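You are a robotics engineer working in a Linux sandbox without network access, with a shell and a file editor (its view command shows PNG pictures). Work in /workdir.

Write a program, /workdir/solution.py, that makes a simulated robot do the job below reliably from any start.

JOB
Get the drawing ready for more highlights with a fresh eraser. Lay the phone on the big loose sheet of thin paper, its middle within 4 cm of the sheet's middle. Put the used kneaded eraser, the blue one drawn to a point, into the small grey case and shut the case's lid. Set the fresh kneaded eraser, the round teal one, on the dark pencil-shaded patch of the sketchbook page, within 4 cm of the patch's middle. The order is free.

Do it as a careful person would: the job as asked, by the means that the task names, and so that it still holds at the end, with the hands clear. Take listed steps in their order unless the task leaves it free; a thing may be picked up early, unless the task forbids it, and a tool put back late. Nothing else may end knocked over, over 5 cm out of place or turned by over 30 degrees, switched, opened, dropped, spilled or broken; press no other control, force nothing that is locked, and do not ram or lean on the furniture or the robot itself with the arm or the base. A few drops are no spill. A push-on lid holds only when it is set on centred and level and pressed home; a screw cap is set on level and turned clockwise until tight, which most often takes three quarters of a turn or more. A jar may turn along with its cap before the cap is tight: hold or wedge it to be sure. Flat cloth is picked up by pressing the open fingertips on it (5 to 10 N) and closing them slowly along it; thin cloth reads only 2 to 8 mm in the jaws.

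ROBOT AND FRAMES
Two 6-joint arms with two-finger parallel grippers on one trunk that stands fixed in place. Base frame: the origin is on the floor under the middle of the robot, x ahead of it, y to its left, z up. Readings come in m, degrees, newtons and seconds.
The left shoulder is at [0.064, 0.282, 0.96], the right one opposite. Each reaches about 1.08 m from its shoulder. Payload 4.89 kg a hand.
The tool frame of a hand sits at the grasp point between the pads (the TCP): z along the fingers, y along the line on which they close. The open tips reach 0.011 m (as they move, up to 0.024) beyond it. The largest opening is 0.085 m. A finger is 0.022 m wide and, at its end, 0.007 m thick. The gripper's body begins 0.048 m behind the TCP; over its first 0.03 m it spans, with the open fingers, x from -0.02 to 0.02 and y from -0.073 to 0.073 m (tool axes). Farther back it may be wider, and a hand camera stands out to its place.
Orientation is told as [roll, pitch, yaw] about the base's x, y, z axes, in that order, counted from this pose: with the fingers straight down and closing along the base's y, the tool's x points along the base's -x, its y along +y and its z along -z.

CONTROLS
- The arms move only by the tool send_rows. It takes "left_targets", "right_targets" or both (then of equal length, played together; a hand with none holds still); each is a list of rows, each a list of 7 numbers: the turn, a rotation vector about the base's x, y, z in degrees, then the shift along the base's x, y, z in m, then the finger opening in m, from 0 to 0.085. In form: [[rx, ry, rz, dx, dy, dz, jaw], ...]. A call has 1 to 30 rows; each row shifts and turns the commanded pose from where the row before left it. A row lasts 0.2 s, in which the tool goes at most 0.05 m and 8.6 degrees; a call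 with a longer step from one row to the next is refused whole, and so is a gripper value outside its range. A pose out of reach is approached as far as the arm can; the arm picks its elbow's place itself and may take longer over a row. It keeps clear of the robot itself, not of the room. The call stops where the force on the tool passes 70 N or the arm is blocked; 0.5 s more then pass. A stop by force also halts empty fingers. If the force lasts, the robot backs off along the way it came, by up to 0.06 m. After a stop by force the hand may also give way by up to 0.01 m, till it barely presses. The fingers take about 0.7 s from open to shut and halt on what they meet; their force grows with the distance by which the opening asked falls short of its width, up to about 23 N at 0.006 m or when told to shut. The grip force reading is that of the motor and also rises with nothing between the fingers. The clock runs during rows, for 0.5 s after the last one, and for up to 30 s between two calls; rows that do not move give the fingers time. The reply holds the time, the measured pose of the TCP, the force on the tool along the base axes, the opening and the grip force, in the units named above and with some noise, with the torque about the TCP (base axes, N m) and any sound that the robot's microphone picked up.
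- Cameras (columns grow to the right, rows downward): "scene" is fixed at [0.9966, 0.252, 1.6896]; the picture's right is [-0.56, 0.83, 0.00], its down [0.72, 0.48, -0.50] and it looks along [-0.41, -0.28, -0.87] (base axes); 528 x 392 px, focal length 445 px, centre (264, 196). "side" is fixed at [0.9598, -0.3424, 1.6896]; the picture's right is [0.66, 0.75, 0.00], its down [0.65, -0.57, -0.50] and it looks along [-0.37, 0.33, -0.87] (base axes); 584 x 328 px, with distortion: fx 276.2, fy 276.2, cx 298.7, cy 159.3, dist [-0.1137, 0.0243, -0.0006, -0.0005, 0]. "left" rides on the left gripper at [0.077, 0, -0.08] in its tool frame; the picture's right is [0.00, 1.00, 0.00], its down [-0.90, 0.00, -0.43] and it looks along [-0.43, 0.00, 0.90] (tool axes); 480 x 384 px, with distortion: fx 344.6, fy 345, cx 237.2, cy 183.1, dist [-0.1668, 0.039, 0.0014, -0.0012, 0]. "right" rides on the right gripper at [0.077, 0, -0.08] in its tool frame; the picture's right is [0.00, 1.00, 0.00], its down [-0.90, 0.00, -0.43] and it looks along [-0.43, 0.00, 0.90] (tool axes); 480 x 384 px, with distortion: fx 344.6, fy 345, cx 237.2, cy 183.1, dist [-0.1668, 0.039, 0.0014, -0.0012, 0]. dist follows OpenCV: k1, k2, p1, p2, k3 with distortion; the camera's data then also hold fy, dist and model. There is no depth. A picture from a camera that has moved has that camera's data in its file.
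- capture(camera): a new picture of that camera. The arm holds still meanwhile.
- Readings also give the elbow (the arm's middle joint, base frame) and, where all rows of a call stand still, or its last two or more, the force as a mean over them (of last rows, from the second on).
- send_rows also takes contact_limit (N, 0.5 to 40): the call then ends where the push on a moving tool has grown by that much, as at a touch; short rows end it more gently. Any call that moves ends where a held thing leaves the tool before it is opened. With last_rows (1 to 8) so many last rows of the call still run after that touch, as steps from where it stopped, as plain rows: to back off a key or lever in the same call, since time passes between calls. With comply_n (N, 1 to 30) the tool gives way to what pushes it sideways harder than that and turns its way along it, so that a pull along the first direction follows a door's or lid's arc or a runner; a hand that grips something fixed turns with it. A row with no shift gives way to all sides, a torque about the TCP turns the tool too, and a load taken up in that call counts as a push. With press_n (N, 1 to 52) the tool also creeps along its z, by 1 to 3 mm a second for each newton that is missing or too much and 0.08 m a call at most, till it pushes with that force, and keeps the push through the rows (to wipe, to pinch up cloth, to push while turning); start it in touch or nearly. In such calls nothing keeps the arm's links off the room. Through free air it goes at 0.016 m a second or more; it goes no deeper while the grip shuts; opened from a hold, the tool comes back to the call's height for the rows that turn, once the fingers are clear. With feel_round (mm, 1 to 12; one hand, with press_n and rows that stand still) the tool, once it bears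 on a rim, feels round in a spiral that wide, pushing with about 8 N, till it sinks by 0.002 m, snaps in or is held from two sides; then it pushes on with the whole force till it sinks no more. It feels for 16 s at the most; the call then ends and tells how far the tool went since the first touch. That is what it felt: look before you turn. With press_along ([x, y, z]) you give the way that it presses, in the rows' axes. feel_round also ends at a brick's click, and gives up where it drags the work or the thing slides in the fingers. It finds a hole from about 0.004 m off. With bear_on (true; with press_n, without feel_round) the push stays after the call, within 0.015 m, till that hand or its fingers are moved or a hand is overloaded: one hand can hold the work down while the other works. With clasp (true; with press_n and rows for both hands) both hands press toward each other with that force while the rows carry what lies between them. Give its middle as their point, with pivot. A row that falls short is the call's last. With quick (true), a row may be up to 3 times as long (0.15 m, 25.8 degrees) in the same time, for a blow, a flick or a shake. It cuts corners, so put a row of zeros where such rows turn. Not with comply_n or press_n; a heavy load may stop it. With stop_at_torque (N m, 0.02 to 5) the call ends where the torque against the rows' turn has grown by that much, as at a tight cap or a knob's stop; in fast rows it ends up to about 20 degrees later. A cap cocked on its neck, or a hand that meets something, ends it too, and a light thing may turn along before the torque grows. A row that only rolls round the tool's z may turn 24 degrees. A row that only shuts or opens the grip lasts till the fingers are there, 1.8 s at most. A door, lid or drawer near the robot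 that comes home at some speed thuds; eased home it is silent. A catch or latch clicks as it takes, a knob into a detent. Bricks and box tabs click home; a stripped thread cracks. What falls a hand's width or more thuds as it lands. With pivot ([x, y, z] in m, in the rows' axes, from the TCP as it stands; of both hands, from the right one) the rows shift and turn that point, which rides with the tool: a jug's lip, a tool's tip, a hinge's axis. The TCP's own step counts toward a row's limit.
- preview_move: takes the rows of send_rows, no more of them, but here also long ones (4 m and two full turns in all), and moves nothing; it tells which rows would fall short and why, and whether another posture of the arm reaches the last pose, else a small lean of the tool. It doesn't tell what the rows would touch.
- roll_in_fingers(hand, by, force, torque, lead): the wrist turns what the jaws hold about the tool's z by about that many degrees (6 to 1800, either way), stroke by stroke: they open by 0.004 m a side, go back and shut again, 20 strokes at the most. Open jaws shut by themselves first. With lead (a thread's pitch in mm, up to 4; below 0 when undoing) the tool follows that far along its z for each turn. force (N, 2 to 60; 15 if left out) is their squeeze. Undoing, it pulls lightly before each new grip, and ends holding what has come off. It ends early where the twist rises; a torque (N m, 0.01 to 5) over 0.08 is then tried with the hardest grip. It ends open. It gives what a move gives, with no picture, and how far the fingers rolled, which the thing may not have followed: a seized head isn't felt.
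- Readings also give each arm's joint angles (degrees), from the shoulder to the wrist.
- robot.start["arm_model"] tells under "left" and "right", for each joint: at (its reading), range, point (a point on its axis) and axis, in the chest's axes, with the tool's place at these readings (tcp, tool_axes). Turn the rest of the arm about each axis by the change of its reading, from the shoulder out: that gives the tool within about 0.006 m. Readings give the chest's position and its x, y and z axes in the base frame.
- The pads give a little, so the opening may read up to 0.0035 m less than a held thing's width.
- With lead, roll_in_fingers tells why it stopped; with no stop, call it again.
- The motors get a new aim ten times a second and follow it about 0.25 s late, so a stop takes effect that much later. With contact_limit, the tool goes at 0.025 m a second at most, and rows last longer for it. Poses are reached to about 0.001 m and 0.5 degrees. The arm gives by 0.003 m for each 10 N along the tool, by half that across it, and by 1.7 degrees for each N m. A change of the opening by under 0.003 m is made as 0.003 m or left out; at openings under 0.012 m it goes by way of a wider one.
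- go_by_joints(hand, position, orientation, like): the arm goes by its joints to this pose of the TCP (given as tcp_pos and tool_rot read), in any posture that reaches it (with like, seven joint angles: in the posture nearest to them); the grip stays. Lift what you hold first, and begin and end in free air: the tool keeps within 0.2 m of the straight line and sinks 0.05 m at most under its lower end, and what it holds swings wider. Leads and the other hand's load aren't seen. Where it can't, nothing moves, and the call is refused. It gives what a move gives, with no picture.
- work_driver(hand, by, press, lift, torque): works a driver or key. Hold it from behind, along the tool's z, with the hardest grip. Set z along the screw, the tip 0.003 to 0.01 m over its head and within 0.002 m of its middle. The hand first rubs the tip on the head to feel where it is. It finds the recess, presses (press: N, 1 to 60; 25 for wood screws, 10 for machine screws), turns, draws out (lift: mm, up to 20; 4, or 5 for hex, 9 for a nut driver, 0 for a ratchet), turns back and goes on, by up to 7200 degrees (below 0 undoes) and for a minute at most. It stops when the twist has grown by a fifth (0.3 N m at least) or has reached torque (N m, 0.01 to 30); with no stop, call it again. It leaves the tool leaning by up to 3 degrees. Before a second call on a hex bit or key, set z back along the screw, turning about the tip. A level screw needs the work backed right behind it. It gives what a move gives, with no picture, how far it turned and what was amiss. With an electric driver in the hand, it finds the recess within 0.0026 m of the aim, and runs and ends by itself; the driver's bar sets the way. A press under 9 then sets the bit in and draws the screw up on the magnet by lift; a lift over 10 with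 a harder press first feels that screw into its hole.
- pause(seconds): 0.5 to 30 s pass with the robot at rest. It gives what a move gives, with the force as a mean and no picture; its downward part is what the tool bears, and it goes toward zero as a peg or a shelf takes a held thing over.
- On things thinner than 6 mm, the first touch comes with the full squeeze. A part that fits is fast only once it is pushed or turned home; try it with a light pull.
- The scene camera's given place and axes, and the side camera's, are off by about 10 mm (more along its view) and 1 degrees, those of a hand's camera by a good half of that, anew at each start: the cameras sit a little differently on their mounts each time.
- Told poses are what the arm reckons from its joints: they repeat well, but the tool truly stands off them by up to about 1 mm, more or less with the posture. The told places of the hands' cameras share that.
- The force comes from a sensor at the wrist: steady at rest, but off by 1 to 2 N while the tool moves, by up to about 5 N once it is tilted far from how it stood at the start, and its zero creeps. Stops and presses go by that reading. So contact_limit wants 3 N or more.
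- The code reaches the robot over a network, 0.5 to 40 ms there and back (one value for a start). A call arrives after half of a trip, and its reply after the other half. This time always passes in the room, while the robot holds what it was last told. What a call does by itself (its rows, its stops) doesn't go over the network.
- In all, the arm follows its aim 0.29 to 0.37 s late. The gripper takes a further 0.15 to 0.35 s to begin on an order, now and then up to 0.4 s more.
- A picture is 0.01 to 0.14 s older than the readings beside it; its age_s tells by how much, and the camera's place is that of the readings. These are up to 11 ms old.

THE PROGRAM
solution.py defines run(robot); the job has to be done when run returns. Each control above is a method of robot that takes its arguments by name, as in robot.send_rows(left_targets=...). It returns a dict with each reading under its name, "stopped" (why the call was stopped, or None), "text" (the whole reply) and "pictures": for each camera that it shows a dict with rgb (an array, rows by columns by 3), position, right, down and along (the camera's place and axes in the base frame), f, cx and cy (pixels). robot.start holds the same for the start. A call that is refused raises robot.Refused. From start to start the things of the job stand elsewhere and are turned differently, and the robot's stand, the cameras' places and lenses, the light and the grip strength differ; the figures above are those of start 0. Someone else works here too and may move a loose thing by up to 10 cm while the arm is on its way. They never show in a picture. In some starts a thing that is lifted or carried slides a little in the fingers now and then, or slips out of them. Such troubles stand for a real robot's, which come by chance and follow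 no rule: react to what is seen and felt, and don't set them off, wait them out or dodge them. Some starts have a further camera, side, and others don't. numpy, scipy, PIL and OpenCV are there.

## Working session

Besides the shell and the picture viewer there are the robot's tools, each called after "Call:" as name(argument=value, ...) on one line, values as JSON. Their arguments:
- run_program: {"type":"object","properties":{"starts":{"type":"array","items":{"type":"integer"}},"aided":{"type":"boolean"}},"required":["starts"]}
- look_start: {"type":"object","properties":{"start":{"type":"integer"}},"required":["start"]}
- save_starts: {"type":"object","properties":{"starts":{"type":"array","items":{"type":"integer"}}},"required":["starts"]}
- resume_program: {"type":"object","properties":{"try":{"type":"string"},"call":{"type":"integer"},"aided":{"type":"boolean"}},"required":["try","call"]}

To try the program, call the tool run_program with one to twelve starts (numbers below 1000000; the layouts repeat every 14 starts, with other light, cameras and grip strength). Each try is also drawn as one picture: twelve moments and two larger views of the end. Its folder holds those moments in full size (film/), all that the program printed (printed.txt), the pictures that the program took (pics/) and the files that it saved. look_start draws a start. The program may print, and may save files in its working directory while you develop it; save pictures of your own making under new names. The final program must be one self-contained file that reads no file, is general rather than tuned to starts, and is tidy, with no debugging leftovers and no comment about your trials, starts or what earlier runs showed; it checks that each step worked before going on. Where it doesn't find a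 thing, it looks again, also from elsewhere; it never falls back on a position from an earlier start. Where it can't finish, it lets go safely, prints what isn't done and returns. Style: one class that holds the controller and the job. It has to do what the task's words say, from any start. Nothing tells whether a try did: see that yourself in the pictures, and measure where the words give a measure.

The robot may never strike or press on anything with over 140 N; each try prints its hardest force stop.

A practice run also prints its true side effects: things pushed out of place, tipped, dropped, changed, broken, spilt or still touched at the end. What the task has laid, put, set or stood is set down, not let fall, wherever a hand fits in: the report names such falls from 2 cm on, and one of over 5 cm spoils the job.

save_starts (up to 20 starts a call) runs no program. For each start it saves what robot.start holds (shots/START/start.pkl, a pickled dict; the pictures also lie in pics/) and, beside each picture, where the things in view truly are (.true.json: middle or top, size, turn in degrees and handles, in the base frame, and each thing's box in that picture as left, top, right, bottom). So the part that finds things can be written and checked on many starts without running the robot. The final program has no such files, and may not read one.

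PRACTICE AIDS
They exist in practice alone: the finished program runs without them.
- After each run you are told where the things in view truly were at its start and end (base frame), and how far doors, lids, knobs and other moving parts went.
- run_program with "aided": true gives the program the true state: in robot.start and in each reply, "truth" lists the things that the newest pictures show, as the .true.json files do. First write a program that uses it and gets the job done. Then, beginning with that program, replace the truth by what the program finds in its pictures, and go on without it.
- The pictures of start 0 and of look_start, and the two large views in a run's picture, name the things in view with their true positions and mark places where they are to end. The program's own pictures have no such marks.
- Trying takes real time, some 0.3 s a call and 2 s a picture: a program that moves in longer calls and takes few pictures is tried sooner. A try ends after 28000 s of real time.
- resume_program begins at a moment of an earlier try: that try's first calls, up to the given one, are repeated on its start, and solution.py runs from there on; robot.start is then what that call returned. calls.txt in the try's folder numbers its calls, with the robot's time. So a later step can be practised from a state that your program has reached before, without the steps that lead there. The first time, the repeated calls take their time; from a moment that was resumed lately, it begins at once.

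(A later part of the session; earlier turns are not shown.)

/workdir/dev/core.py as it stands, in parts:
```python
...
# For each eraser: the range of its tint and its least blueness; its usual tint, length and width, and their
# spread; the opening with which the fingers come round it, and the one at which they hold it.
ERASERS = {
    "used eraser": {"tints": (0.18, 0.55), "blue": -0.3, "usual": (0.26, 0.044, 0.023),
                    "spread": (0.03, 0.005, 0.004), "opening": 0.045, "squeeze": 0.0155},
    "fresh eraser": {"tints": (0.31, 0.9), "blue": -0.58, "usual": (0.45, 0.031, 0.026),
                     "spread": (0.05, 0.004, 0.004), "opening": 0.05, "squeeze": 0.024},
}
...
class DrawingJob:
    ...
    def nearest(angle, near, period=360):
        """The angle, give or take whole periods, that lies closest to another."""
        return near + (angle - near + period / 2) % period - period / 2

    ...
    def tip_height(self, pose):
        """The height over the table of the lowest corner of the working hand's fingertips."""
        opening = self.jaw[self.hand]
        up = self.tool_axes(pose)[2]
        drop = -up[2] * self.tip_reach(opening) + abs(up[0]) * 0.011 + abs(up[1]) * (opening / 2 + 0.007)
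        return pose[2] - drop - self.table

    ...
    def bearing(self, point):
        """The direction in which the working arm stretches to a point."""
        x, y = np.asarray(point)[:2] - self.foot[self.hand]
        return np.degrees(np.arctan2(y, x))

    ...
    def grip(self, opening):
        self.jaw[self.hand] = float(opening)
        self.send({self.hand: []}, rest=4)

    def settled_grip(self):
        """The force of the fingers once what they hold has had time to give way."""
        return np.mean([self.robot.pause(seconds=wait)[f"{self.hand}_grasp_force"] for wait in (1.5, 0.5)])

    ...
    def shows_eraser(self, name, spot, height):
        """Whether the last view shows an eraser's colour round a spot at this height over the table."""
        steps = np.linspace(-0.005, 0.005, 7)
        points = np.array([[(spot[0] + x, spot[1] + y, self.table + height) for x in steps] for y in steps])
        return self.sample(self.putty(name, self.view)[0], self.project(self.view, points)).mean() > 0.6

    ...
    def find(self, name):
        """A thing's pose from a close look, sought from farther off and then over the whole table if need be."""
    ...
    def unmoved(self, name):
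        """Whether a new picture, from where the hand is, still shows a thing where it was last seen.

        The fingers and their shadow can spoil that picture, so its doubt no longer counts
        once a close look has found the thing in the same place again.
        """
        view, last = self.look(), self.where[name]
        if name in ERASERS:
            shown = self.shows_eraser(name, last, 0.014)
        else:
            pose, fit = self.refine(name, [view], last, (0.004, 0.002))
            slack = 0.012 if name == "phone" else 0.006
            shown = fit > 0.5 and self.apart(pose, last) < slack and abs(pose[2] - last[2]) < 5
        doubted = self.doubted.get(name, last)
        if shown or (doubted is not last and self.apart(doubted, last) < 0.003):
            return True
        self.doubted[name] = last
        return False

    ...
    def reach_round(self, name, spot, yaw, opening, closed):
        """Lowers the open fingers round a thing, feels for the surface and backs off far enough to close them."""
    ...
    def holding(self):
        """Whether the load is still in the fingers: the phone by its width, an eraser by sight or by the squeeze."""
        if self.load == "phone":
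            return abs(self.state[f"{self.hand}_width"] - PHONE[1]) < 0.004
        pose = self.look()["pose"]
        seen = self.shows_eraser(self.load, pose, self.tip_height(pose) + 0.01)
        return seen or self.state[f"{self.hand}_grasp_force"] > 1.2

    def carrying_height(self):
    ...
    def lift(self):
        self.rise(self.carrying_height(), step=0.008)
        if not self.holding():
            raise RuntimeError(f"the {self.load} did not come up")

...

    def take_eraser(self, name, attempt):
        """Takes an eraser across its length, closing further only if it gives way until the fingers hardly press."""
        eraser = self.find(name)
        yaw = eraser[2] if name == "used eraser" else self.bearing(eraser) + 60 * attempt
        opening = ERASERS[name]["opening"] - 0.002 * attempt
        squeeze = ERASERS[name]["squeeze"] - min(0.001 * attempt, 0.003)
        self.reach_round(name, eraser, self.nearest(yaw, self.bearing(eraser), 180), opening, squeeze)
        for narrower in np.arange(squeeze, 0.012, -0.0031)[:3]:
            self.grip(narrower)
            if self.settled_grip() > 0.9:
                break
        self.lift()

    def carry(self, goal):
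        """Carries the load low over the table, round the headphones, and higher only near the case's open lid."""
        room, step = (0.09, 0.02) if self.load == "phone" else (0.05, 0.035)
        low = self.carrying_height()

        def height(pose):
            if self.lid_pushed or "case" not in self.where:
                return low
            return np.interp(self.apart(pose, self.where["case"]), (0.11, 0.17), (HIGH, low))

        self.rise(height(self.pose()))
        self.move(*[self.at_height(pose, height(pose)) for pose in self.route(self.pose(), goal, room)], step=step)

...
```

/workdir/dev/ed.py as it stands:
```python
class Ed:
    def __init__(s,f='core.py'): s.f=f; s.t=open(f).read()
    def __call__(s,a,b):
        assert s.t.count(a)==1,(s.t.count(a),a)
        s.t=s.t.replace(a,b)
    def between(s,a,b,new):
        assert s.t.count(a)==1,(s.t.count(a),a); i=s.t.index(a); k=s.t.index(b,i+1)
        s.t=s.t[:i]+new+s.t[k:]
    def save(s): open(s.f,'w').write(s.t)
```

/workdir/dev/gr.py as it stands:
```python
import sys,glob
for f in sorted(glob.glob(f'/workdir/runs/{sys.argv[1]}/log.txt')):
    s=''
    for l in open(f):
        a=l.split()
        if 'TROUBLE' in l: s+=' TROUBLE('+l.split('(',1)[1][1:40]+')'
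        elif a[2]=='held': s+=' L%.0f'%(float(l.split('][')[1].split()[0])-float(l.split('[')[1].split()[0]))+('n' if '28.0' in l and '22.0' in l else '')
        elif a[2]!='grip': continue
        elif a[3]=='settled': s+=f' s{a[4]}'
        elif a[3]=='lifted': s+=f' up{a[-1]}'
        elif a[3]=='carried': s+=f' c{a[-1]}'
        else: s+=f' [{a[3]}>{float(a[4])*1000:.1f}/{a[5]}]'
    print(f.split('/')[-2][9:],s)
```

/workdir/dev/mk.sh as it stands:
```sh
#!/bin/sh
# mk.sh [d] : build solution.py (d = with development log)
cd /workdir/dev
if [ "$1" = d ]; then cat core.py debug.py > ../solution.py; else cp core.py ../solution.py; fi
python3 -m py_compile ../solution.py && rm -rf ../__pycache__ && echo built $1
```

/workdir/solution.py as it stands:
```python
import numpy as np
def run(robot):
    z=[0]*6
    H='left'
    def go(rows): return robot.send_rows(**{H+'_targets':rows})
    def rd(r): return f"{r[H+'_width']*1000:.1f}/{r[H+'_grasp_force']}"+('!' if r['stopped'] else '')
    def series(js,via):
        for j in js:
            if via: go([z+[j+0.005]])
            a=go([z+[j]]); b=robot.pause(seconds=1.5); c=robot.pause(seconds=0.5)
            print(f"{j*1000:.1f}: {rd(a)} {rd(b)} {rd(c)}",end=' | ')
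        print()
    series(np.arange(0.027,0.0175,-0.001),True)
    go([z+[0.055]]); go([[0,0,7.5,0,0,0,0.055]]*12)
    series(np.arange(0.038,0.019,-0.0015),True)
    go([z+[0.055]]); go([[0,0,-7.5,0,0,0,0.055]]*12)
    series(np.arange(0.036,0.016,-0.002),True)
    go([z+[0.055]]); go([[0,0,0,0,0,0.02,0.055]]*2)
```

```bash
cd /workdir/dev; cat > e1.py <<'EOF'
from ed import Ed
rep=Ed()
rep('"opening": 0.045, "squeeze": 0.0155}','"opening": 0.045, "squeeze": 0.019}')
rep('"opening": 0.05, "squeeze": 0.024}','"opening": 0.05, "squeeze": 0.0255}')
rep('and the one at which they hold it.','and the one at which they first try it.')
rep.between('''    def take_eraser(self, name, attempt):''','''    def carry(self, goal):''','''    def take_eraser(self, name, attempt):
        """Takes an eraser across its length, squeezing the soft stuff no further than it takes to hold it.

        The fingers make no step under 3 mm, so each narrower grip is reached from a wider one.
        """
        eraser = self.find(name)
        yaw = eraser[2] if name == "used eraser" else self.bearing(eraser) + 60 * attempt
        opening, widest = ERASERS[name]["opening"] - 0.002 * attempt, ERASERS[name]["squeeze"]
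        self.reach_round(name, eraser, self.nearest(yaw, self.bearing(eraser), 180), opening, widest)
        for squeeze in np.arange(widest, 0.0095, -0.0015):
            self.grip(squeeze + 0.005)
            self.grip(squeeze)
            if self.settled_grip() > 1.0:
                break
        self.lift()

''')
rep('for wait in (1.5, 0.5)])','for wait in (1.5, 0.5, 0.5)])')
rep('''        seen = self.shows_eraser(self.load, pose, self.tip_height(pose) + 0.01)
        return seen or self.state[f"{self.hand}_grasp_force"] > 1.2
''','''        return self.shows_eraser(self.load, pose, self.tip_height(pose) + 0.01) or self.settled_grip() > 0.6
''')
rep("shown = fit > 0.5 and","shown = fit > 0.35 and")
rep.save()
t=open('gr.py').read()
t=t.replace("        else: s+=f' [{a[3]}","        elif float(a[5])<9: s+=f' [{a[3]}")
t=t.replace("    print(f.split","    import re; s=re.sub(r' \\[[^]]*\\](?! s)','',s)\n    print(f.split")
open('gr.py','w').write(t)
EOF
python3 e1.py; ./mk.sh d
```

```text
built d
```

Call:
run_program(starts=[303,300,209,306,307,308,309,310])

```text
start 303: the program ran to its end; ended at 231 s after 160 calls; force stops 0; side effects: none; picture: runs/027_start303/film.png
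truly, at the start (base frame, m): mobile phone middle [0.649, -0.034, 0.771], turned -91.0 degrees; sketchbook middle [0.764, -0.051, 0.763], turned -91.0 degrees; pointed kneaded eraser middle [0.645, -0.166, 0.772]; eraser case middle [0.281, -0.158, 0.773], turned 143.0 degrees; eraser case lid middle [0.256, -0.192, 0.812], turned to 120.0 degrees (shut 0.0, open 120.0); round kneaded eraser middle [0.846, 0.228, 0.769]; plain ear cup middle [0.58, 0.249, 0.801], turned to 0.0 degrees (shut 0.0, open 95.0); headphones power key middle [0.652, 0.261, 0.831], slid to -0.0 (shut 0.0, open 0.001); folding headphones middle [0.618, 0.262, 0.784], turned -90.0 degrees; white eraser chip middle [0.616, 0.202, 0.762], turned -90.0 degrees; keyed ear cup middle [0.672, 0.27, 0.8], turned to 0.0 degrees (shut 0.0, open 95.0); phone power key middle [0.66, -0.073, 0.771], slid to -0.0 (shut 0.0, open 0.001); thin paper sheet middle [0.76, 0.005, 0.765], its own corners [[0.555, 0.158, 0.764], [0.535, -0.118, 0.765], [0.972, -0.149, 0.765], [0.964, 0.13, 0.765]], 100% lying open; phone volume key middle [0.688, -0.074, 0.771], slid to -0.0 (shut 0.0, open 0.001); clear wrapper middle [0.852, 0.233, 0.761], its own corners [[0.836, 0.252, 0.76], [0.827, 0.214, 0.76], [0.869, 0.215, 0.761], [0.874, 0.256, 0.762]], 100% lying open
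truly, at the end (base frame, m): mobile phone middle [0.763, 0.005, 0.771], turned -91.0 degrees; sketchbook middle [0.764, -0.051, 0.763], turned -91.0 degrees; pointed kneaded eraser middle [0.283, -0.159, 0.769]; eraser case middle [0.282, -0.157, 0.773], turned 143.0 degrees; eraser case lid middle [0.283, -0.155, 0.787], turned to -0.0 degrees (shut 0.0, open 120.0); round kneaded eraser middle [0.652, -0.167, 0.774]; folding headphones middle [0.618, 0.262, 0.784], turned -90.0 degrees; plain ear cup middle [0.58, 0.249, 0.801], turned to 0.0 degrees (shut 0.0, open 95.0); keyed ear cup middle [0.672, 0.27, 0.8], turned to 0.0 degrees (shut 0.0, open 95.0)
truly, parts that move: eraser case lid turns from 0 (shut) to 120 (open) degrees: 120 at the start, -0 to 120 on the way, -0 at the end; plain ear cup turns from 0 (shut) to 95 (open) degrees: 0 at the start, 0 to 0 on the way, 0 at the end; headphones power key slides from 0 (shut) to 1 (open) mm: -0 at the start, -0 to -0 on the way, -0 at the end; keyed ear cup turns from 0 (shut) to 95 (open) degrees: 0 at the start, 0 to 0 on the way, 0 at the end; phone power key slides from 0 (shut) to 1 (open) mm: -0 at the start, -0 to -0 on the way, -0 at the end; phone volume key slides from 0 (shut) to 1 (open) mm: -0 at the start, -0 to -0 on the way, -0 at the end
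All done.

start 300: the program ran to its end; ended at 192 s after 135 calls; force stops 0; side effects: none; picture: runs/027_start300/film.png
truly, at the start (base frame, m): mobile phone middle [0.683, -0.009, 0.771], turned 177.0 degrees; sketchbook middle [0.661, -0.123, 0.763], turned 177.0 degrees; pointed kneaded eraser middle [0.551, 0.0, 0.772]; eraser case middle [0.25, -0.072, 0.773], turned 43.0 degrees; eraser case lid middle [0.221, -0.042, 0.812], turned to 120.0 degrees (shut 0.0, open 120.0); round kneaded eraser middle [0.846, 0.178, 0.769]; headphones power key middle [0.652, 0.211, 0.831], slid to -0.0 (shut 0.0, open 0.001); plain ear cup middle [0.58, 0.199, 0.801], turned to 0.0 degrees (shut 0.0, open 95.0); folding headphones middle [0.618, 0.212, 0.784], turned -90.0 degrees; white eraser chip middle [0.616, 0.152, 0.762], turned -90.0 degrees; keyed ear cup middle [0.672, 0.22, 0.8], turned to 0.0 degrees (shut 0.0, open 95.0); phone power key middle [0.643, -0.019, 0.771], slid to -0.0 (shut 0.0, open 0.001); phone volume key middle [0.642, -0.047, 0.771], slid to -0.0 (shut 0.0, open 0.001); thin paper sheet middle [0.717, -0.122, 0.765], its own corners [[0.879, 0.078, 0.764], [0.603, 0.108, 0.765], [0.555, -0.328, 0.765], [0.834, -0.33, 0.765]], 100% lying open; clear wrapper middle [0.852, 0.183, 0.761], its own corners [[0.836, 0.202, 0.76], [0.827, 0.164, 0.76], [0.869, 0.165, 0.761], [0.874, 0.206, 0.762]], 100% lying open; sketchbook cover middle [0.628, -0.552, 0.755], turned to -2.0 degrees (shut 180.0, open 0.0)
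truly, at the end (base frame, m): mobile phone middle [0.717, -0.124, 0.771], turned 177.0 degrees; sketchbook middle [0.661, -0.123, 0.763], turned 177.0 degrees; pointed kneaded eraser middle [0.25, -0.073, 0.769]; eraser case middle [0.251, -0.073, 0.773], turned 43.0 degrees; eraser case lid middle [0.252, -0.074, 0.787], turned to -0.0 degrees (shut 0.0, open 120.0); round kneaded eraser middle [0.551, -0.005, 0.774]; sketchbook cover middle [0.628, -0.552, 0.755], turned to -2.0 degrees (shut 180.0, open 0.0); folding headphones middle [0.618, 0.212, 0.784], turned -90.0 degrees; plain ear cup middle [0.58, 0.199, 0.801], turned to 0.0 degrees (shut 0.0, open 95.0)
truly, parts that move: eraser case lid turns from 0 (shut) to 120 (open) degrees: 120 at the start, -0 to 120 on the way, -0 at the end; headphones power key slides from 0 (shut) to 1 (open) mm: -0 at the start, -0 to -0 on the way, -0 at the end; plain ear cup turns from 0 (shut) to 95 (open) degrees: 0 at the start, 0 to 0 on the way, 0 at the end; keyed ear cup turns from 0 (shut) to 95 (open) degrees: 0 at the start, 0 to 0 on the way, 0 at the end; phone power key slides from 0 (shut) to 1 (open) mm: -0 at the start, -0 to -0 on the way, -0 at the end; phone volume key slides from 0 (shut) to 1 (open) mm: -0 at the start, -0 to -0 on the way, -0 at the end; sketchbook cover turns from 180 (shut) to 0 (open) degrees: -2 at the start, -2 to -2 on the way, -2 at the end
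All done.

start 209: the program ran to its end; ended at 208 s after 157 calls; force stops 0; side effects: none; picture: runs/027_start209/film.png
truly, at the start (base frame, m): mobile phone middle [0.699, -0.134, 0.771], turned -91.0 degrees; sketchbook middle [0.814, -0.151, 0.763], turned -91.0 degrees; pointed kneaded eraser middle [0.695, -0.266, 0.772]; eraser case middle [0.429, -0.174, 0.773], turned -45.0 degrees; eraser case lid middle [0.459, -0.144, 0.812], turned to 120.0 degrees (shut 0.0, open 120.0); round kneaded eraser middle [0.896, 0.129, 0.769]; headphones power key middle [0.702, 0.161, 0.831], slid to -0.0 (shut 0.0, open 0.001); plain ear cup middle [0.63, 0.149, 0.801], turned to 0.0 degrees (shut 0.0, open 95.0); keyed ear cup middle [0.722, 0.171, 0.8], turned to 0.0 degrees (shut 0.0, open 95.0); folding headphones middle [0.668, 0.162, 0.784], turned -90.0 degrees; white eraser chip middle [0.666, 0.102, 0.762], turned -90.0 degrees; clear wrapper middle [0.902, 0.133, 0.761], its own corners [[0.886, 0.152, 0.76], [0.877, 0.114, 0.76], [0.919, 0.115, 0.761], [0.923, 0.156, 0.762]], 100% lying open; plain wooden pencil middle [0.939, 0.074, 0.763], turned 175.0 degrees; thin paper sheet middle [0.81, -0.095, 0.765], its own corners [[0.604, 0.059, 0.764], [0.585, -0.218, 0.765], [1.022, -0.249, 0.765], [1.014, 0.03, 0.765]], 100% lying open
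truly, at the end (base frame, m): mobile phone middle [0.812, -0.094, 0.771], turned -91.0 degrees; sketchbook middle [0.814, -0.151, 0.763], turned -91.0 degrees; pointed kneaded eraser middle [0.429, -0.174, 0.77]; eraser case middle [0.429, -0.174, 0.773], turned -45.0 degrees; eraser case lid middle [0.427, -0.176, 0.787], turned to -0.0 degrees (shut 0.0, open 120.0); round kneaded eraser middle [0.703, -0.272, 0.774]
truly, parts that move: eraser case lid turns from 0 (shut) to 120 (open) degrees: 120 at the start, -0 to 120 on the way, -0 at the end; headphones power key slides from 0 (shut) to 1 (open) mm: -0 at the start, -0 to -0 on the way, -0 at the end; plain ear cup turns from 0 (shut) to 95 (open) degrees: 0 at the start, 0 to 0 on the way, 0 at the end; keyed ear cup turns from 0 (shut) to 95 (open) degrees: 0 at the start, 0 to 0 on the way, 0 at the end; phone volume key slides from 0 (shut) to 1 (open) mm: -0 at the start, -0 to -0 on the way, -0 at the end; phone power key slides from 0 (shut) to 1 (open) mm: -0 at the start, -0 to -0 on the way, -0 at the end
All done.

start 306: the program ran to its end; ended at 204 s after 141 calls; force stops 0; side effects: none; picture: runs/027_start306/film.png
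truly, at the start (base frame, m): mobile phone middle [0.649, -0.084, 0.771], turned -91.0 degrees; sketchbook middle [0.764, -0.101, 0.763], turned -91.0 degrees; pointed kneaded eraser middle [0.645, -0.216, 0.772]; eraser case middle [0.418, 0.119, 0.773], turned 111.0 degrees; eraser case lid middle [0.379, 0.104, 0.812], turned to 120.0 degrees (shut 0.0, open 120.0); round kneaded eraser middle [0.846, 0.178, 0.769]; headphones power key middle [0.652, 0.211, 0.831], slid to -0.0 (shut 0.0, open 0.001); keyed ear cup middle [0.672, 0.22, 0.8], turned to 0.0 degrees (shut 0.0, open 95.0); folding headphones middle [0.618, 0.212, 0.784], turned -90.0 degrees; plain ear cup middle [0.58, 0.199, 0.801], turned to 0.0 degrees (shut 0.0, open 95.0); phone volume key middle [0.688, -0.124, 0.771], slid to -0.0 (shut 0.0, open 0.001); white eraser chip middle [0.616, 0.152, 0.762], turned -90.0 degrees; wooden tool tray middle [0.85, 0.53, 0.769], turned -90.0 degrees; clear wrapper middle [0.852, 0.183, 0.761], its own corners [[0.836, 0.202, 0.76], [0.827, 0.164, 0.76], [0.869, 0.165, 0.761], [0.874, 0.206, 0.762]], 100% lying open; thin blending stump middle [0.862, 0.53, 0.768], turned -90.0 degrees; white block eraser middle [0.825, 0.57, 0.77], turned -84.0 degrees
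truly, at the end (base frame, m): mobile phone middle [0.762, -0.045, 0.771], turned -91.0 degrees; sketchbook middle [0.764, -0.101, 0.763], turned -91.0 degrees; pointed kneaded eraser middle [0.42, 0.12, 0.769]; eraser case middle [0.418, 0.119, 0.773], turned 111.0 degrees; eraser case lid middle [0.421, 0.12, 0.787], turned to -0.0 degrees (shut 0.0, open 120.0); round kneaded eraser middle [0.65, -0.217, 0.774]; folding headphones middle [0.618, 0.212, 0.784], turned -90.0 degrees; plain ear cup middle [0.58, 0.199, 0.801], turned to 0.0 degrees (shut 0.0, open 95.0)
truly, parts that move: eraser case lid turns from 0 (shut) to 120 (open) degrees: 120 at the start, -0 to 120 on the way, -0 at the end; headphones power key slides from 0 (shut) to 1 (open) mm: -0 at the start, -0 to -0 on the way, -0 at the end; keyed ear cup turns from 0 (shut) to 95 (open) degrees: 0 at the start, 0 to 0 on the way, 0 at the end; plain ear cup turns from 0 (shut) to 95 (open) degrees: 0 at the start, 0 to 0 on the way, 0 at the end; phone volume key slides from 0 (shut) to 1 (open) mm: -0 at the start, -0 to -0 on the way, -0 at the end; phone power key slides from 0 (shut) to 1 (open) mm: -0 at the start, -0 to -0 on the way, -0 at the end
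All done.

start 307: the program ran to its end; ended at 191 s after 147 calls; force stops 0; side effects: none; picture: runs/027_start307/film.png
truly, at the start (base frame, m): mobile phone middle [0.699, -0.134, 0.771], turned -91.0 degrees; sketchbook middle [0.814, -0.151, 0.763], turned -91.0 degrees; pointed kneaded eraser middle [0.695, -0.266, 0.772]; eraser case middle [0.429, -0.174, 0.773], turned -45.0 degrees; eraser case lid middle [0.459, -0.144, 0.812], turned to 120.0 degrees (shut 0.0, open 120.0); round kneaded eraser middle [0.896, 0.129, 0.769]; plain ear cup middle [0.63, 0.149, 0.801], turned to 0.0 degrees (shut 0.0, open 95.0); headphones power key middle [0.702, 0.161, 0.831], slid to -0.0 (shut 0.0, open 0.001); folding headphones middle [0.668, 0.162, 0.784], turned -90.0 degrees; white eraser chip middle [0.666, 0.102, 0.762], turned -90.0 degrees; keyed ear cup middle [0.722, 0.171, 0.8], turned to 0.0 degrees (shut 0.0, open 95.0); phone power key middle [0.71, -0.173, 0.771], slid to -0.0 (shut 0.0, open 0.001); phone volume key middle [0.738, -0.173, 0.771], slid to -0.0 (shut 0.0, open 0.001); thin paper sheet middle [0.81, -0.095, 0.765], its own corners [[0.604, 0.059, 0.764], [0.585, -0.218, 0.765], [1.022, -0.249, 0.765], [1.014, 0.03, 0.765]], 100% lying open; clear wrapper middle [0.902, 0.133, 0.761], its own corners [[0.886, 0.152, 0.76], [0.877, 0.114, 0.76], [0.919, 0.115, 0.761], [0.923, 0.156, 0.762]], 100% lying open
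truly, at the end (base frame, m): mobile phone middle [0.813, -0.097, 0.771], turned -91.0 degrees; sketchbook middle [0.814, -0.151, 0.763], turned -91.0 degrees; pointed kneaded eraser middle [0.431, -0.173, 0.769]; eraser case middle [0.429, -0.174, 0.773], turned -45.0 degrees; eraser case lid middle [0.427, -0.176, 0.787], turned to -0.0 degrees (shut 0.0, open 120.0); round kneaded eraser middle [0.702, -0.271, 0.774]
truly, parts that move: eraser case lid turns from 0 (shut) to 120 (open) degrees: 120 at the start, -0 to 120 on the way, -0 at the end; plain ear cup turns from 0 (shut) to 95 (open) degrees: 0 at the start, 0 to 0 on the way, 0 at the end; headphones power key slides from 0 (shut) to 1 (open) mm: -0 at the start, -0 to -0 on the way, -0 at the end; keyed ear cup turns from 0 (shut) to 95 (open) degrees: 0 at the start, 0 to 0 on the way, 0 at the end; phone power key slides from 0 (shut) to 1 (open) mm: -0 at the start, -0 to -0 on the way, -0 at the end; phone volume key slides from 0 (shut) to 1 (open) mm: -0 at the start, -0 to -0 on the way, -0 at the end
All done.

start 308: the program ran to its end; ended at 215 s after 149 calls; force stops 0; side effects: none; picture: runs/027_start308/film.png
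truly, at the start (base frame, m): mobile phone middle [0.563, -0.118, 0.771], turned -87.0 degrees; sketchbook middle [0.679, -0.126, 0.763], turned -86.0 degrees; pointed kneaded eraser middle [0.57, -0.249, 0.772]; eraser case middle [0.413, 0.1, 0.773], turned 1.0 degrees; eraser case lid middle [0.412, 0.142, 0.812], turned to 120.0 degrees (shut 0.0, open 120.0); round kneaded eraser middle [0.846, 0.178, 0.769]; phone power key middle [0.577, -0.155, 0.771], slid to -0.0 (shut 0.0, open 0.001); phone volume key middle [0.605, -0.154, 0.771], slid to -0.0 (shut 0.0, open 0.001); plain ear cup middle [0.58, 0.199, 0.801], turned to 0.0 degrees (shut 0.0, open 95.0); folding headphones middle [0.618, 0.212, 0.784], turned -90.0 degrees; keyed ear cup middle [0.672, 0.22, 0.8], turned to 0.0 degrees (shut 0.0, open 95.0); white eraser chip middle [0.616, 0.152, 0.762], turned -90.0 degrees; thin paper sheet middle [0.671, -0.07, 0.765], its own corners [[0.454, 0.067, 0.764], [0.457, -0.211, 0.765], [0.895, -0.206, 0.765], [0.864, 0.071, 0.765]], 100% lying open
truly, at the end (base frame, m): mobile phone middle [0.673, -0.071, 0.771], turned -87.0 degrees; sketchbook middle [0.679, -0.126, 0.763], turned -86.0 degrees; pointed kneaded eraser middle [0.414, 0.099, 0.77]; eraser case middle [0.413, 0.099, 0.773], turned 1.0 degrees; eraser case lid middle [0.413, 0.097, 0.787], turned to -0.0 degrees (shut 0.0, open 120.0); round kneaded eraser middle [0.575, -0.25, 0.774]; folding headphones middle [0.618, 0.212, 0.784], turned -90.0 degrees; plain ear cup middle [0.58, 0.199, 0.801], turned to 0.0 degrees (shut 0.0, open 95.0)
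truly, parts that move: eraser case lid turns from 0 (shut) to 120 (open) degrees: 120 at the start, -0 to 120 on the way, -0 at the end; phone power key slides from 0 (shut) to 1 (open) mm: -0 at the start, -0 to -0 on the way, -0 at the end; phone volume key slides from 0 (shut) to 1 (open) mm: -0 at the start, -0 to -0 on the way, -0 at the end; plain ear cup turns from 0 (shut) to 95 (open) degrees: 0 at the start, 0 to 0 on the way, 0 at the end; keyed ear cup turns from 0 (shut) to 95 (open) degrees: 0 at the start, 0 to 0 on the way, 0 at the end; headphones power key slides from 0 (shut) to 1 (open) mm: -0 at the start, -0 to -0 on the way, -0 at the end
All done.

start 309: the program ran to its end; ended at 197 s after 140 calls; force stops 0; side effects: none; picture: runs/027_start309/film.png
truly, at the start (base frame, m): mobile phone middle [0.649, -0.084, 0.771], turned -91.0 degrees; sketchbook middle [0.764, -0.101, 0.763], turned -91.0 degrees; pointed kneaded eraser middle [0.645, -0.216, 0.772]; eraser case middle [0.414, -0.041, 0.773], turned -141.0 degrees; eraser case lid middle [0.44, -0.074, 0.812], turned to 120.0 degrees (shut 0.0, open 120.0); round kneaded eraser middle [0.846, 0.179, 0.769]; plain ear cup middle [0.58, 0.199, 0.801], turned to 0.0 degrees (shut 0.0, open 95.0); folding headphones middle [0.618, 0.212, 0.784], turned -90.0 degrees; keyed ear cup middle [0.672, 0.221, 0.8], turned to 0.0 degrees (shut 0.0, open 95.0); white eraser chip middle [0.616, 0.152, 0.762], turned -90.0 degrees; phone power key middle [0.66, -0.123, 0.771], slid to -0.0 (shut 0.0, open 0.001); phone volume key middle [0.688, -0.123, 0.771], slid to -0.0 (shut 0.0, open 0.001); thin paper sheet middle [0.76, -0.045, 0.765], its own corners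 [[0.554, 0.109, 0.764], [0.535, -0.168, 0.765], [0.972, -0.199, 0.765], [0.964, 0.08, 0.765]], 100% lying open
truly, at the end (base frame, m): mobile phone middle [0.761, -0.044, 0.771], turned -91.0 degrees; sketchbook middle [0.764, -0.101, 0.763], turned -91.0 degrees; pointed kneaded eraser middle [0.412, -0.04, 0.769]; eraser case middle [0.414, -0.041, 0.773], turned -141.0 degrees; eraser case lid middle [0.412, -0.039, 0.787], turned to -0.0 degrees (shut 0.0, open 120.0); round kneaded eraser middle [0.652, -0.216, 0.774]; folding headphones middle [0.618, 0.212, 0.784], turned -90.0 degrees
truly, parts that move: eraser case lid turns from 0 (shut) to 120 (open) degrees: 120 at the start, -0 to 120 on the way, -0 at the end; plain ear cup turns from 0 (shut) to 95 (open) degrees: 0 at the start, 0 to 0 on the way, 0 at the end; keyed ear cup turns from 0 (shut) to 95 (open) degrees: 0 at the start, 0 to 0 on the way, 0 at the end; phone power key slides from 0 (shut) to 1 (open) mm: -0 at the start, -0 to -0 on the way, -0 at the end; phone volume key slides from 0 (shut) to 1 (open) mm: -0 at the start, -0 to -0 on the way, -0 at the end; headphones power key slides from 0 (shut) to 1 (open) mm: -0 at the start, -0 to -0 on the way, -0 at the end
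All done.

start 310: the program ran to its end; ended at 212 s after 143 calls; force stops 0; side effects: none; picture: runs/027_start310/film.png
truly, at the start (base frame, m): mobile phone middle [0.687, -0.089, 0.771], turned -91.0 degrees; sketchbook middle [0.802, -0.107, 0.763], turned -91.0 degrees; pointed kneaded eraser middle [0.683, -0.221, 0.772]; eraser case middle [0.407, 0.134, 0.773], turned 142.0 degrees; eraser case lid middle [0.381, 0.101, 0.812], turned to 120.0 degrees (shut 0.0, open 120.0); round kneaded eraser middle [0.846, 0.178, 0.769]; headphones power key middle [0.652, 0.211, 0.831], slid to -0.0 (shut 0.0, open 0.001); plain ear cup middle [0.58, 0.199, 0.801], turned to 0.0 degrees (shut 0.0, open 95.0); folding headphones middle [0.618, 0.212, 0.784], turned -90.0 degrees; keyed ear cup middle [0.672, 0.22, 0.8], turned to 0.0 degrees (shut 0.0, open 95.0); white eraser chip middle [0.616, 0.152, 0.762], turned -90.0 degrees; phone volume key middle [0.726, -0.128, 0.771], slid to -0.0 (shut 0.0, open 0.001); thin paper sheet middle [0.799, -0.05, 0.765], its own corners [[0.593, 0.104, 0.764], [0.573, -0.173, 0.765], [1.01, -0.205, 0.765], [1.003, 0.074, 0.765]], 100% lying open; clear wrapper middle [0.852, 0.183, 0.761], its own corners [[0.836, 0.202, 0.76], [0.827, 0.164, 0.76], [0.869, 0.165, 0.761], [0.874, 0.206, 0.762]], 100% lying open; plain wooden pencil middle [0.889, 0.124, 0.763], turned 175.0 degrees
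truly, at the end (base frame, m): mobile phone middle [0.801, -0.05, 0.771], turned -91.0 degrees; sketchbook middle [0.802, -0.107, 0.763], turned -91.0 degrees; pointed kneaded eraser middle [0.406, 0.135, 0.769]; eraser case middle [0.408, 0.135, 0.773], turned 142.0 degrees; eraser case lid middle [0.409, 0.137, 0.787], turned to -0.0 degrees (shut 0.0, open 120.0); round kneaded eraser middle [0.689, -0.223, 0.774]; folding headphones middle [0.618, 0.212, 0.784], turned -90.0 degrees
truly, parts that move: eraser case lid turns from 0 (shut) to 120 (open) degrees: 120 at the start, -0 to 120 on the way, -0 at the end; headphones power key slides from 0 (shut) to 1 (open) mm: -0 at the start, -0 to -0 on the way, -0 at the end; plain ear cup turns from 0 (shut) to 95 (open) degrees: 0 at the start, 0 to 0 on the way, 0 at the end; keyed ear cup turns from 0 (shut) to 95 (open) degrees: 0 at the start, 0 to 0 on the way, 0 at the end; phone volume key slides from 0 (shut) to 1 (open) mm: -0 at the start, -0 to -0 on the way, -0 at the end; phone power key slides from 0 (shut) to 1 (open) mm: -0 at the start, -0 to -0 on the way, -0 at the end
All done.
```

```bash
cd /workdir/dev; python3 gr.py '027*'; wc -l core.py; sed -n 1,330p core.py
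```

```text
209  [19.0>20.4/0.0] s0.03 [17.5>17.8/0.1] s0.1 [16.0>14.8/2.5] s2.47 up2.8 L50 c2.6 L51 up29.3 c29.5 [25.5>25.9/1.2] s1.6 up0.7 c1.1
300  [19.0>19.6/0.9] s1.37 up1.0 L48 c0.6 L47 up39.4 c38.8 [25.5>25.5/1.6] s1.07 up1.5 c0.5
303  [19.0>18.0/2.1] s1.67 up1.4 L50 c1.4 L50 up22.6 c23.1 [25.5>26.0/2.1] s1.53 up0.6 c0.8
306  [19.0>17.9/2.6] s1.53 up1.0 L49 c1.3 L50 up32.1 c31.6 [25.5>26.0/1.1] s1.17 up1.3 c1.6
307  [19.0>17.6/2.3] s1.73 up1.4 L48 c1.2 L50 up40.4 c41.0 [25.5>25.5/1.5] s1.37 up0.8 c1.4
308  [19.0>20.0/0.1] s0.03 [17.5>17.6/0.6] s0.43 [16.0>15.1/2.2] s2.2 up2.4 L50 c2.3 L51 up18.1 c19.0 [25.5>25.9/1.3] s1.2 up1.1 c1.2
309  [19.0>18.0/2.6] s1.67 up1.3 L49 c1.8 L49 up40.7 c39.9 [25.5>25.6/1.2] s1.33 up0.8 c1.2
310  [19.0>18.0/2.3] s1.9 up1.5 L48 c1.0 L49 up42.2 c42.4 [25.5>25.6/1.6] s1.13 up1.8 c1.4
1017 core.py
"""Shuts the used eraser in its case, lays the phone on the loose sheet and sets the fresh eraser on the shaded patch.

Lengths are in metres and angles in degrees. A hand's pose is [x, y, z, lean about x, lean about y, yaw];
a thing's pose is [x, y, yaw], and the case's has the angle of its lid as a fourth number.
"""
import cv2
import numpy as np
from scipy.optimize import least_squares
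from scipy.spatial.transform import Rotation

# The robot.
HANDS = ("left", "right")
FINGERS_DOWN = np.diag([-1.0, 1.0, -1.0])
CAMERA_PLACE = np.array([0.077, 0.0, -0.08])
CAMERA_SIGHT = np.array([-0.43, 0.0, 0.903])
WIDE_OPEN = 0.085
MOST_ROWS = 30
REST = {"left": np.array([0.45, 0.55, 1.05, 0, 0, 0]), "right": np.array([0.45, -0.55, 1.05, 0, 0, 0])}

# Heights of the fingertips over the table: above all that stands on it, and just above the low things.
HIGH = 0.088
LOW = 0.043

# The things.
TABLE = 0.76
PAPER = 0.005
SHEET = (0.438, 0.277)
PATCH = np.array([(-0.096, -0.028), (0.099, -0.028), (0.095, -0.010), (0.085, 0.008), (0.069, 0.024),
                  (0.051, 0.035), (0.035, 0.040), (-0.053, 0.040), (-0.069, 0.022), (-0.084, 0.002)])
PHONE = (0.161, 0.0775, 0.012)
CASE = (0.063, 0.053, 0.026)
CASE_INSIDE = np.array([0.058, 0.048])
HINGE = np.array([0.027, 0.027])
LID_LENGTH = 0.0585
LID_OPEN = 120.0
HEADPHONES_RADIUS = 0.1

# For each eraser: the range of its tint and its least blueness; its usual tint, length and width, and their
# spread; the opening with which the fingers come round it, and the one at which they first try it.
ERASERS = {
    "used eraser": {"tints": (0.18, 0.55), "blue": -0.3, "usual": (0.26, 0.044, 0.023),
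                    "spread": (0.03, 0.005, 0.004), "opening": 0.045, "squeeze": 0.019},
    "fresh eraser": {"tints": (0.31, 0.9), "blue": -0.58, "usual": (0.45, 0.031, 0.026),
                     "spread": (0.05, 0.004, 0.004), "opening": 0.05, "squeeze": 0.0255},
}
# The outline of the used eraser as the fingers usually hold it, its point toward +x.
HELD_OUTLINE = np.array([(0.028, 0), (0.018, 0.006), (-0.018, 0.007), (-0.022, 0), (-0.018, -0.007), (0.018, -0.006)])
# The share of its outline that a picture must bear out before a thing counts as seen.
LEAST_FIT = {"sheet": 0.65, "patch": 0.75, "phone": 0.5, "case": 0.62}
# From how far a thing is looked at.
VIEW_RANGE = {"sheet": 0.45, "patch": 0.3, "phone": 0.25, "case": 0.24, "used eraser": 0.22, "fresh eraser": 0.22}
WORK_AREA = (np.array([0.6, 0.0]), 0.42)
ATTEMPTS = 6


class DrawingJob:
    """The controller of both arms, the reading of their cameras, and the job."""

    def __init__(self, robot):
        self.robot = robot
        self.state = dict(robot.start)
        chest, axes = np.array(robot.start["chest position"]), np.array(robot.start["chest axes"])
        arms = robot.start["arm_model"]
        self.foot = {hand: (chest + arms[hand]["point"][0] @ axes)[:2] for hand in HANDS}
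        self.yaw_senses = {hand: np.round(arms[hand]["axis"])[:, 2] * [1, 0, 0, 0, 0, 0, 1] for hand in HANDS}
        self.jaw = {hand: WIDE_OPEN for hand in HANDS}
        self.hand = "right"
        self.load = None
        self.taken_from = None
        self.mount = {hand: np.zeros(6) for hand in HANDS}
        self.white = {}
        self.table = TABLE
        self.surveys = 0
        self.view = None
        self.where = {}
        self.doubted = {}
        self.headphones = None
        self.stowed = False
        self.lid_pushed = False
        self.lid_pressed = False

    # ---------------------------------------------------------------- geometry

    @staticmethod
    def turn(yaw, size=3):
        return Rotation.from_euler("z", yaw, degrees=True).as_matrix()[:size, :size]

    @staticmethod
    def nearest(angle, near, period=360):
        """The angle, give or take whole periods, that lies closest to another."""
        return near + (angle - near + period / 2) % period - period / 2

    @staticmethod
    def apart(a, b):
        return float(np.linalg.norm(np.asarray(a)[:2] - np.asarray(b)[:2]))

    @staticmethod
    def tip_reach(opening):
        """How far the fingertips stand beyond the TCP at this opening."""
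        return 0.011 + 0.0575 * (np.sqrt(1 - (0.643 - (WIDE_OPEN - opening) / 0.115) ** 2) - 0.766)

    def tool_axes(self, pose):
        lean = Rotation.from_rotvec([pose[3], pose[4], 0], degrees=True).as_matrix()
        return lean @ self.turn(pose[5]) @ FINGERS_DOWN

    def pose(self, hand=None):
        """The measured pose of a hand, its yaw counted on as far as the wrist has rolled."""
        hand = hand or self.hand
        axes = Rotation.from_euler("xyz", self.state[f"{hand}_tool_rot"], degrees=True).as_matrix()
        swing = np.cross([0, 0, 1], axes[:, 2])
        lean = swing * np.arccos(min(axes[2, 2], 1)) / max(np.linalg.norm(swing), 1e-9)
        level = Rotation.from_rotvec(lean).as_matrix().T @ axes
        rolled = self.yaw_senses[hand] @ self.state[f"{hand}_joint angles"]
        yaw = self.nearest(np.degrees(np.arctan2(level[1, 0], level[0, 0])), rolled)
        return np.r_[self.state[f"{hand}_tcp_pos"], np.degrees(lean[:2]), yaw]

    def tip_height(self, pose):
        """The height over the table of the lowest corner of the working hand's fingertips."""
        opening = self.jaw[self.hand]
        up = self.tool_axes(pose)[2]
        drop = -up[2] * self.tip_reach(opening) + abs(up[0]) * 0.011 + abs(up[1]) * (opening / 2 + 0.007)
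        return pose[2] - drop - self.table

    def at_height(self, pose, height):
        return pose + [0, 0, height - self.tip_height(pose), 0, 0, 0]

    def bearing(self, point):
        """The direction in which the working arm stretches to a point."""
        x, y = np.asarray(point)[:2] - self.foot[self.hand]
        return np.degrees(np.arctan2(y, x))

    def aimed(self, spot, distance, yaw, pitch):
        """The pose of a hand whose camera looks at a spot on the table."""
        pose = np.r_[0, 0, 0, self.turn(yaw, 2) @ [0, pitch], yaw]
        pose[:3] = np.r_[spot[:2], self.table] - self.tool_axes(pose) @ (CAMERA_SIGHT * distance + CAMERA_PLACE)
        return pose

    # ------------------------------------------------------------------ motion

    def rows(self, hand, path, step, swing=7.0):
        poses = [self.pose(hand)]
        for goal in path:
            gap = goal - poses[-1]
            count = int(np.ceil(max(np.linalg.norm(gap[:3]) / step, np.linalg.norm(gap[3:]) / swing, 1)))
            poses.extend(np.linspace(poses[-1], goal, count + 1)[1:])
        turns = [Rotation.from_matrix(self.tool_axes(b) @ self.tool_axes(a).T) for a, b in zip(poses, poses[1:])]
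        return [np.r_[turn.as_rotvec(degrees=True), shift[:3], self.jaw[hand]].tolist()
                for turn, shift in zip(turns, np.diff(poses, axis=0))]

    def send(self, rows, rest=0, **options):
        """Plays each hand's rows and then some still ones. Returns why the robot stopped, if it did."""
        count = max(map(len, rows.values())) + rest
        rows = {hand: own + [[0.0] * 6 + [self.jaw[hand]]] * (count - len(own)) for hand, own in rows.items()}
        for first in range(0, count, MOST_ROWS):
            targets = {f"{hand}_targets": own[first:first + MOST_ROWS] for hand, own in rows.items()}
            self.state.update(self.robot.send_rows(**targets, **options))
            if self.state["stopped"]:
                break
        return self.state["stopped"]

    def slipped(self):
        return bool(self.load) and "left the tool" in str(self.state["stopped"])

    def travel(self, paths, step=0.04):
        """Moves hands along their paths through free air and checks that they arrive."""
        stopped = self.send({hand: self.rows(hand, path, step) for hand, path in paths.items()}, rest=2)
        if stopped:
            raise RuntimeError(stopped)
        for hand, path in paths.items():
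            if np.linalg.norm(self.pose(hand)[:3] - path[-1][:3]) > 0.006:
                raise RuntimeError(f"the {hand} hand fell short of its goal")

    def move(self, *path, step=0.04):
        self.travel({self.hand: path}, step)

    def feel(self, *path, force=3.0, step=0.003):
        """Moves the working hand slowly until it touches something. Returns whether it did."""
        stopped = self.send({self.hand: self.rows(self.hand, path, step)}, contact_limit=force)
        if self.slipped():
            raise RuntimeError(stopped)
        return bool(stopped)

    def grip(self, opening):
        self.jaw[self.hand] = float(opening)
        self.send({self.hand: []}, rest=4)

    def settled_grip(self):
        """The force of the fingers once what they hold has had time to give way."""
        return np.mean([self.robot.pause(seconds=wait)[f"{self.hand}_grasp_force"] for wait in (1.5, 0.5, 0.5)])

    def rise(self, height=HIGH, step=0.02):
        if self.tip_height(self.pose()) < height - 0.003:
            self.move(self.at_height(self.pose(), height), step=step)

    def reachable(self, *path):
        reply = self.robot.preview_move(**{f"{self.hand}_targets": self.rows(self.hand, path, 0.12, 30)})
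        return f"{self.hand} hand would fall short" not in reply

    def upright(self, spot, yaw):
        """A pose over a spot, leaning outward no more than the arm's reach demands."""
        outward = self.turn(self.bearing(spot), 2)
        for lean in range(0, 31, 5):
            pose = self.at_height(np.r_[spot[:2], 0, outward @ [0, -lean], yaw], HIGH)
            beyond = pose + np.r_[outward @ [0.015, 0], 0, 0, 0, 0]
            if self.reachable(beyond, self.at_height(beyond, 0)):
                return pose
        raise RuntimeError("the place is out of reach")

    def route(self, start, goal, room):
        """Points on a short way over the table that keeps this much room from the headphones."""
        offsets = np.linspace(-0.2, 0.2, 11)
        bends = [(start[:2] + goal[:2]) / 2 + [x, y] for x in offsets for y in offsets]
        count = int(self.apart(start, goal) / 0.05) + 1

        def way(bend):
            return np.vstack([np.linspace(start[:2], bend, count + 1), np.linspace(bend, goal[:2], count + 1)[1:]])

        def cost(points):
            length = np.sum(np.diff(points, axis=0) ** 2) * count
            if self.headphones is None:
                return length
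            overlap = HEADPHONES_RADIUS + room - np.linalg.norm(points - self.headphones, axis=1)
            return length + 20 * np.mean(np.maximum(overlap, 0))

        points = min(map(way, bends), key=cost)
        return np.c_[points, np.linspace(start[2:], goal[2:], len(points))][1:]

    def park(self):
        self.rise()
        self.jaw[self.hand] = WIDE_OPEN
        if np.linalg.norm(self.pose()[:3] - REST[self.hand][:3]) > 0.01:
            self.move(REST[self.hand])

    def choose_hand(self, *names):
        """Keeps to the working hand unless these things lie too far out for it."""
        def strain(hand):
            stretches = [self.apart(self.foot[hand], self.where[name]) for name in names if name in self.where]
            return max(stretches + [0.87]), hand != self.hand

        best = min(HANDS, key=strain)
        if best != self.hand:
            self.park()
            self.hand = best

    # ----------------------------------------------------------------- cameras

    def capture(self, hand):
        picture = self.robot.capture(camera=hand)["pictures"][hand]
        axes = np.array([picture[key] for key in ("right", "down", "along")], float).T
        lens = [[picture["f"], 0, picture["cx"]], [0, picture.get("fy", picture["f"]), picture["cy"]], [0, 0, 1]]
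        return {"hand": hand, "rgb": picture["rgb"].astype(np.float32), "place": np.array(picture["position"], float),
                "axes": Rotation.from_matrix(axes).as_matrix(), "lens": np.array(lens, float),
                "dist": np.array(picture.get("dist", np.zeros(5)), float),
                "pose": self.pose(hand), "opening": self.state[f"{hand}_width"], "load": self.load}

    def look(self):
        self.view = self.develop(self.capture(self.hand))
        return self.view

    def look_at(self, spot, distance, yaw):
        """Looks at a spot from as nearly overhead as the working arm can."""
        self.rise()
        if not self.load:
            self.jaw[self.hand] = WIDE_OPEN
        choices = [(yaw, 20), (yaw, 8)] + [(self.bearing(spot), pitch) for pitch in (20, 8, -4, -16, -28)]
        for choice in choices:
            pose = self.aimed(spot, distance, *choice)
            pose = self.at_height(pose, max(self.tip_height(pose), HIGH))
            if self.reachable(pose):
                self.move(pose)
                break
        return self.look()

    def look_with_both(self, poses):
        self.travel({hand: [poses[hand]] for hand in HANDS})
        return [self.capture(hand) for hand in HANDS]

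    def camera(self, view, mount=None):
        """The camera's place and axes, corrected for how it sits on its mount."""
        mount = self.mount[view["hand"]] if mount is None else mount
        return view["place"] + view["axes"] @ mount[3:], view["axes"] @ Rotation.from_rotvec(mount[:3]).as_matrix()

    def project(self, view, points):
        place, axes = self.camera(view)
        local = (np.asarray(points) - place) @ axes
        depth = np.maximum(local[..., 2], 1e-3)
        x, y = np.clip(local[..., 0] / depth, -2, 2), np.clip(local[..., 1] / depth, -2, 2)
        k1, k2, p1, p2, k3 = view["dist"]
        r2 = x * x + y * y
        gain = 1 + r2 * (k1 + r2 * (k2 + r2 * k3))
        u = x * gain + 2 * p1 * x * y + p2 * (r2 + 2 * x * x)
        v = y * gain + p1 * (r2 + 2 * y * y) + 2 * p2 * x * y
        lens = view["lens"]
        return np.stack([lens[0, 0] * u + lens[0, 2], lens[1, 1] * v + lens[1, 2]], -1)

    @staticmethod
    def rays(view, pixels):
        flat = cv2.undistortPointsIter(np.asarray(pixels, float).reshape(-1, 1, 2), view["lens"], view["dist"],
                                       None, None, (cv2.TERM_CRITERIA_COUNT, 20, 0)).reshape(-1, 2)
        return np.c_[flat, np.ones(len(flat))]

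    @staticmethod
    def on_level(camera, rays, z):
        """Where a camera's rays meet a level plane."""
        place, axes = camera
        ways = rays @ axes.T
        return place[:2] + ways[:, :2] * ((z - place[2]) / ways[:, 2:])

    @staticmethod
    def sample(image, pixels):
        pixels = pixels.astype(np.float32)
        return cv2.remap(image, pixels[..., 0], pixels[..., 1], cv2.INTER_LINEAR, borderValue=0)

    def plan_view(self, view, image, centre, cells, cell, z):
        """An image as a level plane would show it from straight above: x along the columns, y along the rows."""
        steps = np.arange(-cells, cells + 1) * cell
        x, y = np.meshgrid(centre[0] + steps, centre[1] + steps)
        return self.sample(image, self.project(view, np.stack([x, y, np.full_like(x, z)], -1)))

    def develop(self, view):
        """Adds to a view its balanced colours, its lightness, where it shows cloth, and what the hand leaves free."""
        colour = (cv2.GaussianBlur(view["rgb"], (0, 0), 0.8) + 2) / self.white[view["hand"]]
        view["colour"] = colour
        view["light"] = np.log(colour.max(2) + 0.04)
        view["cloth"] = np.clip((0.76 - colour[..., 2] / colour[..., :2].max(2)) / 0.2, 0, 1)
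        y, z = view["opening"] / 2, self.tip_reach(view["opening"])
        finger = [(0.012, y - 0.001, z), (0.012, y + 0.008, z), (0.009, y + 0.015, z - 0.005),
                  (0.012, y - 0.001, z - 0.04), (0.012, y + 0.015, z - 0.04)]
        linkage = [(0.02, y, z - 0.038), (0.02, y + 0.015, z - 0.038), (0.015, y + 0.033, z - 0.047),
                   (0.015, 0.072, -0.055), (0.02, 0.7 * y, -0.045)]
```

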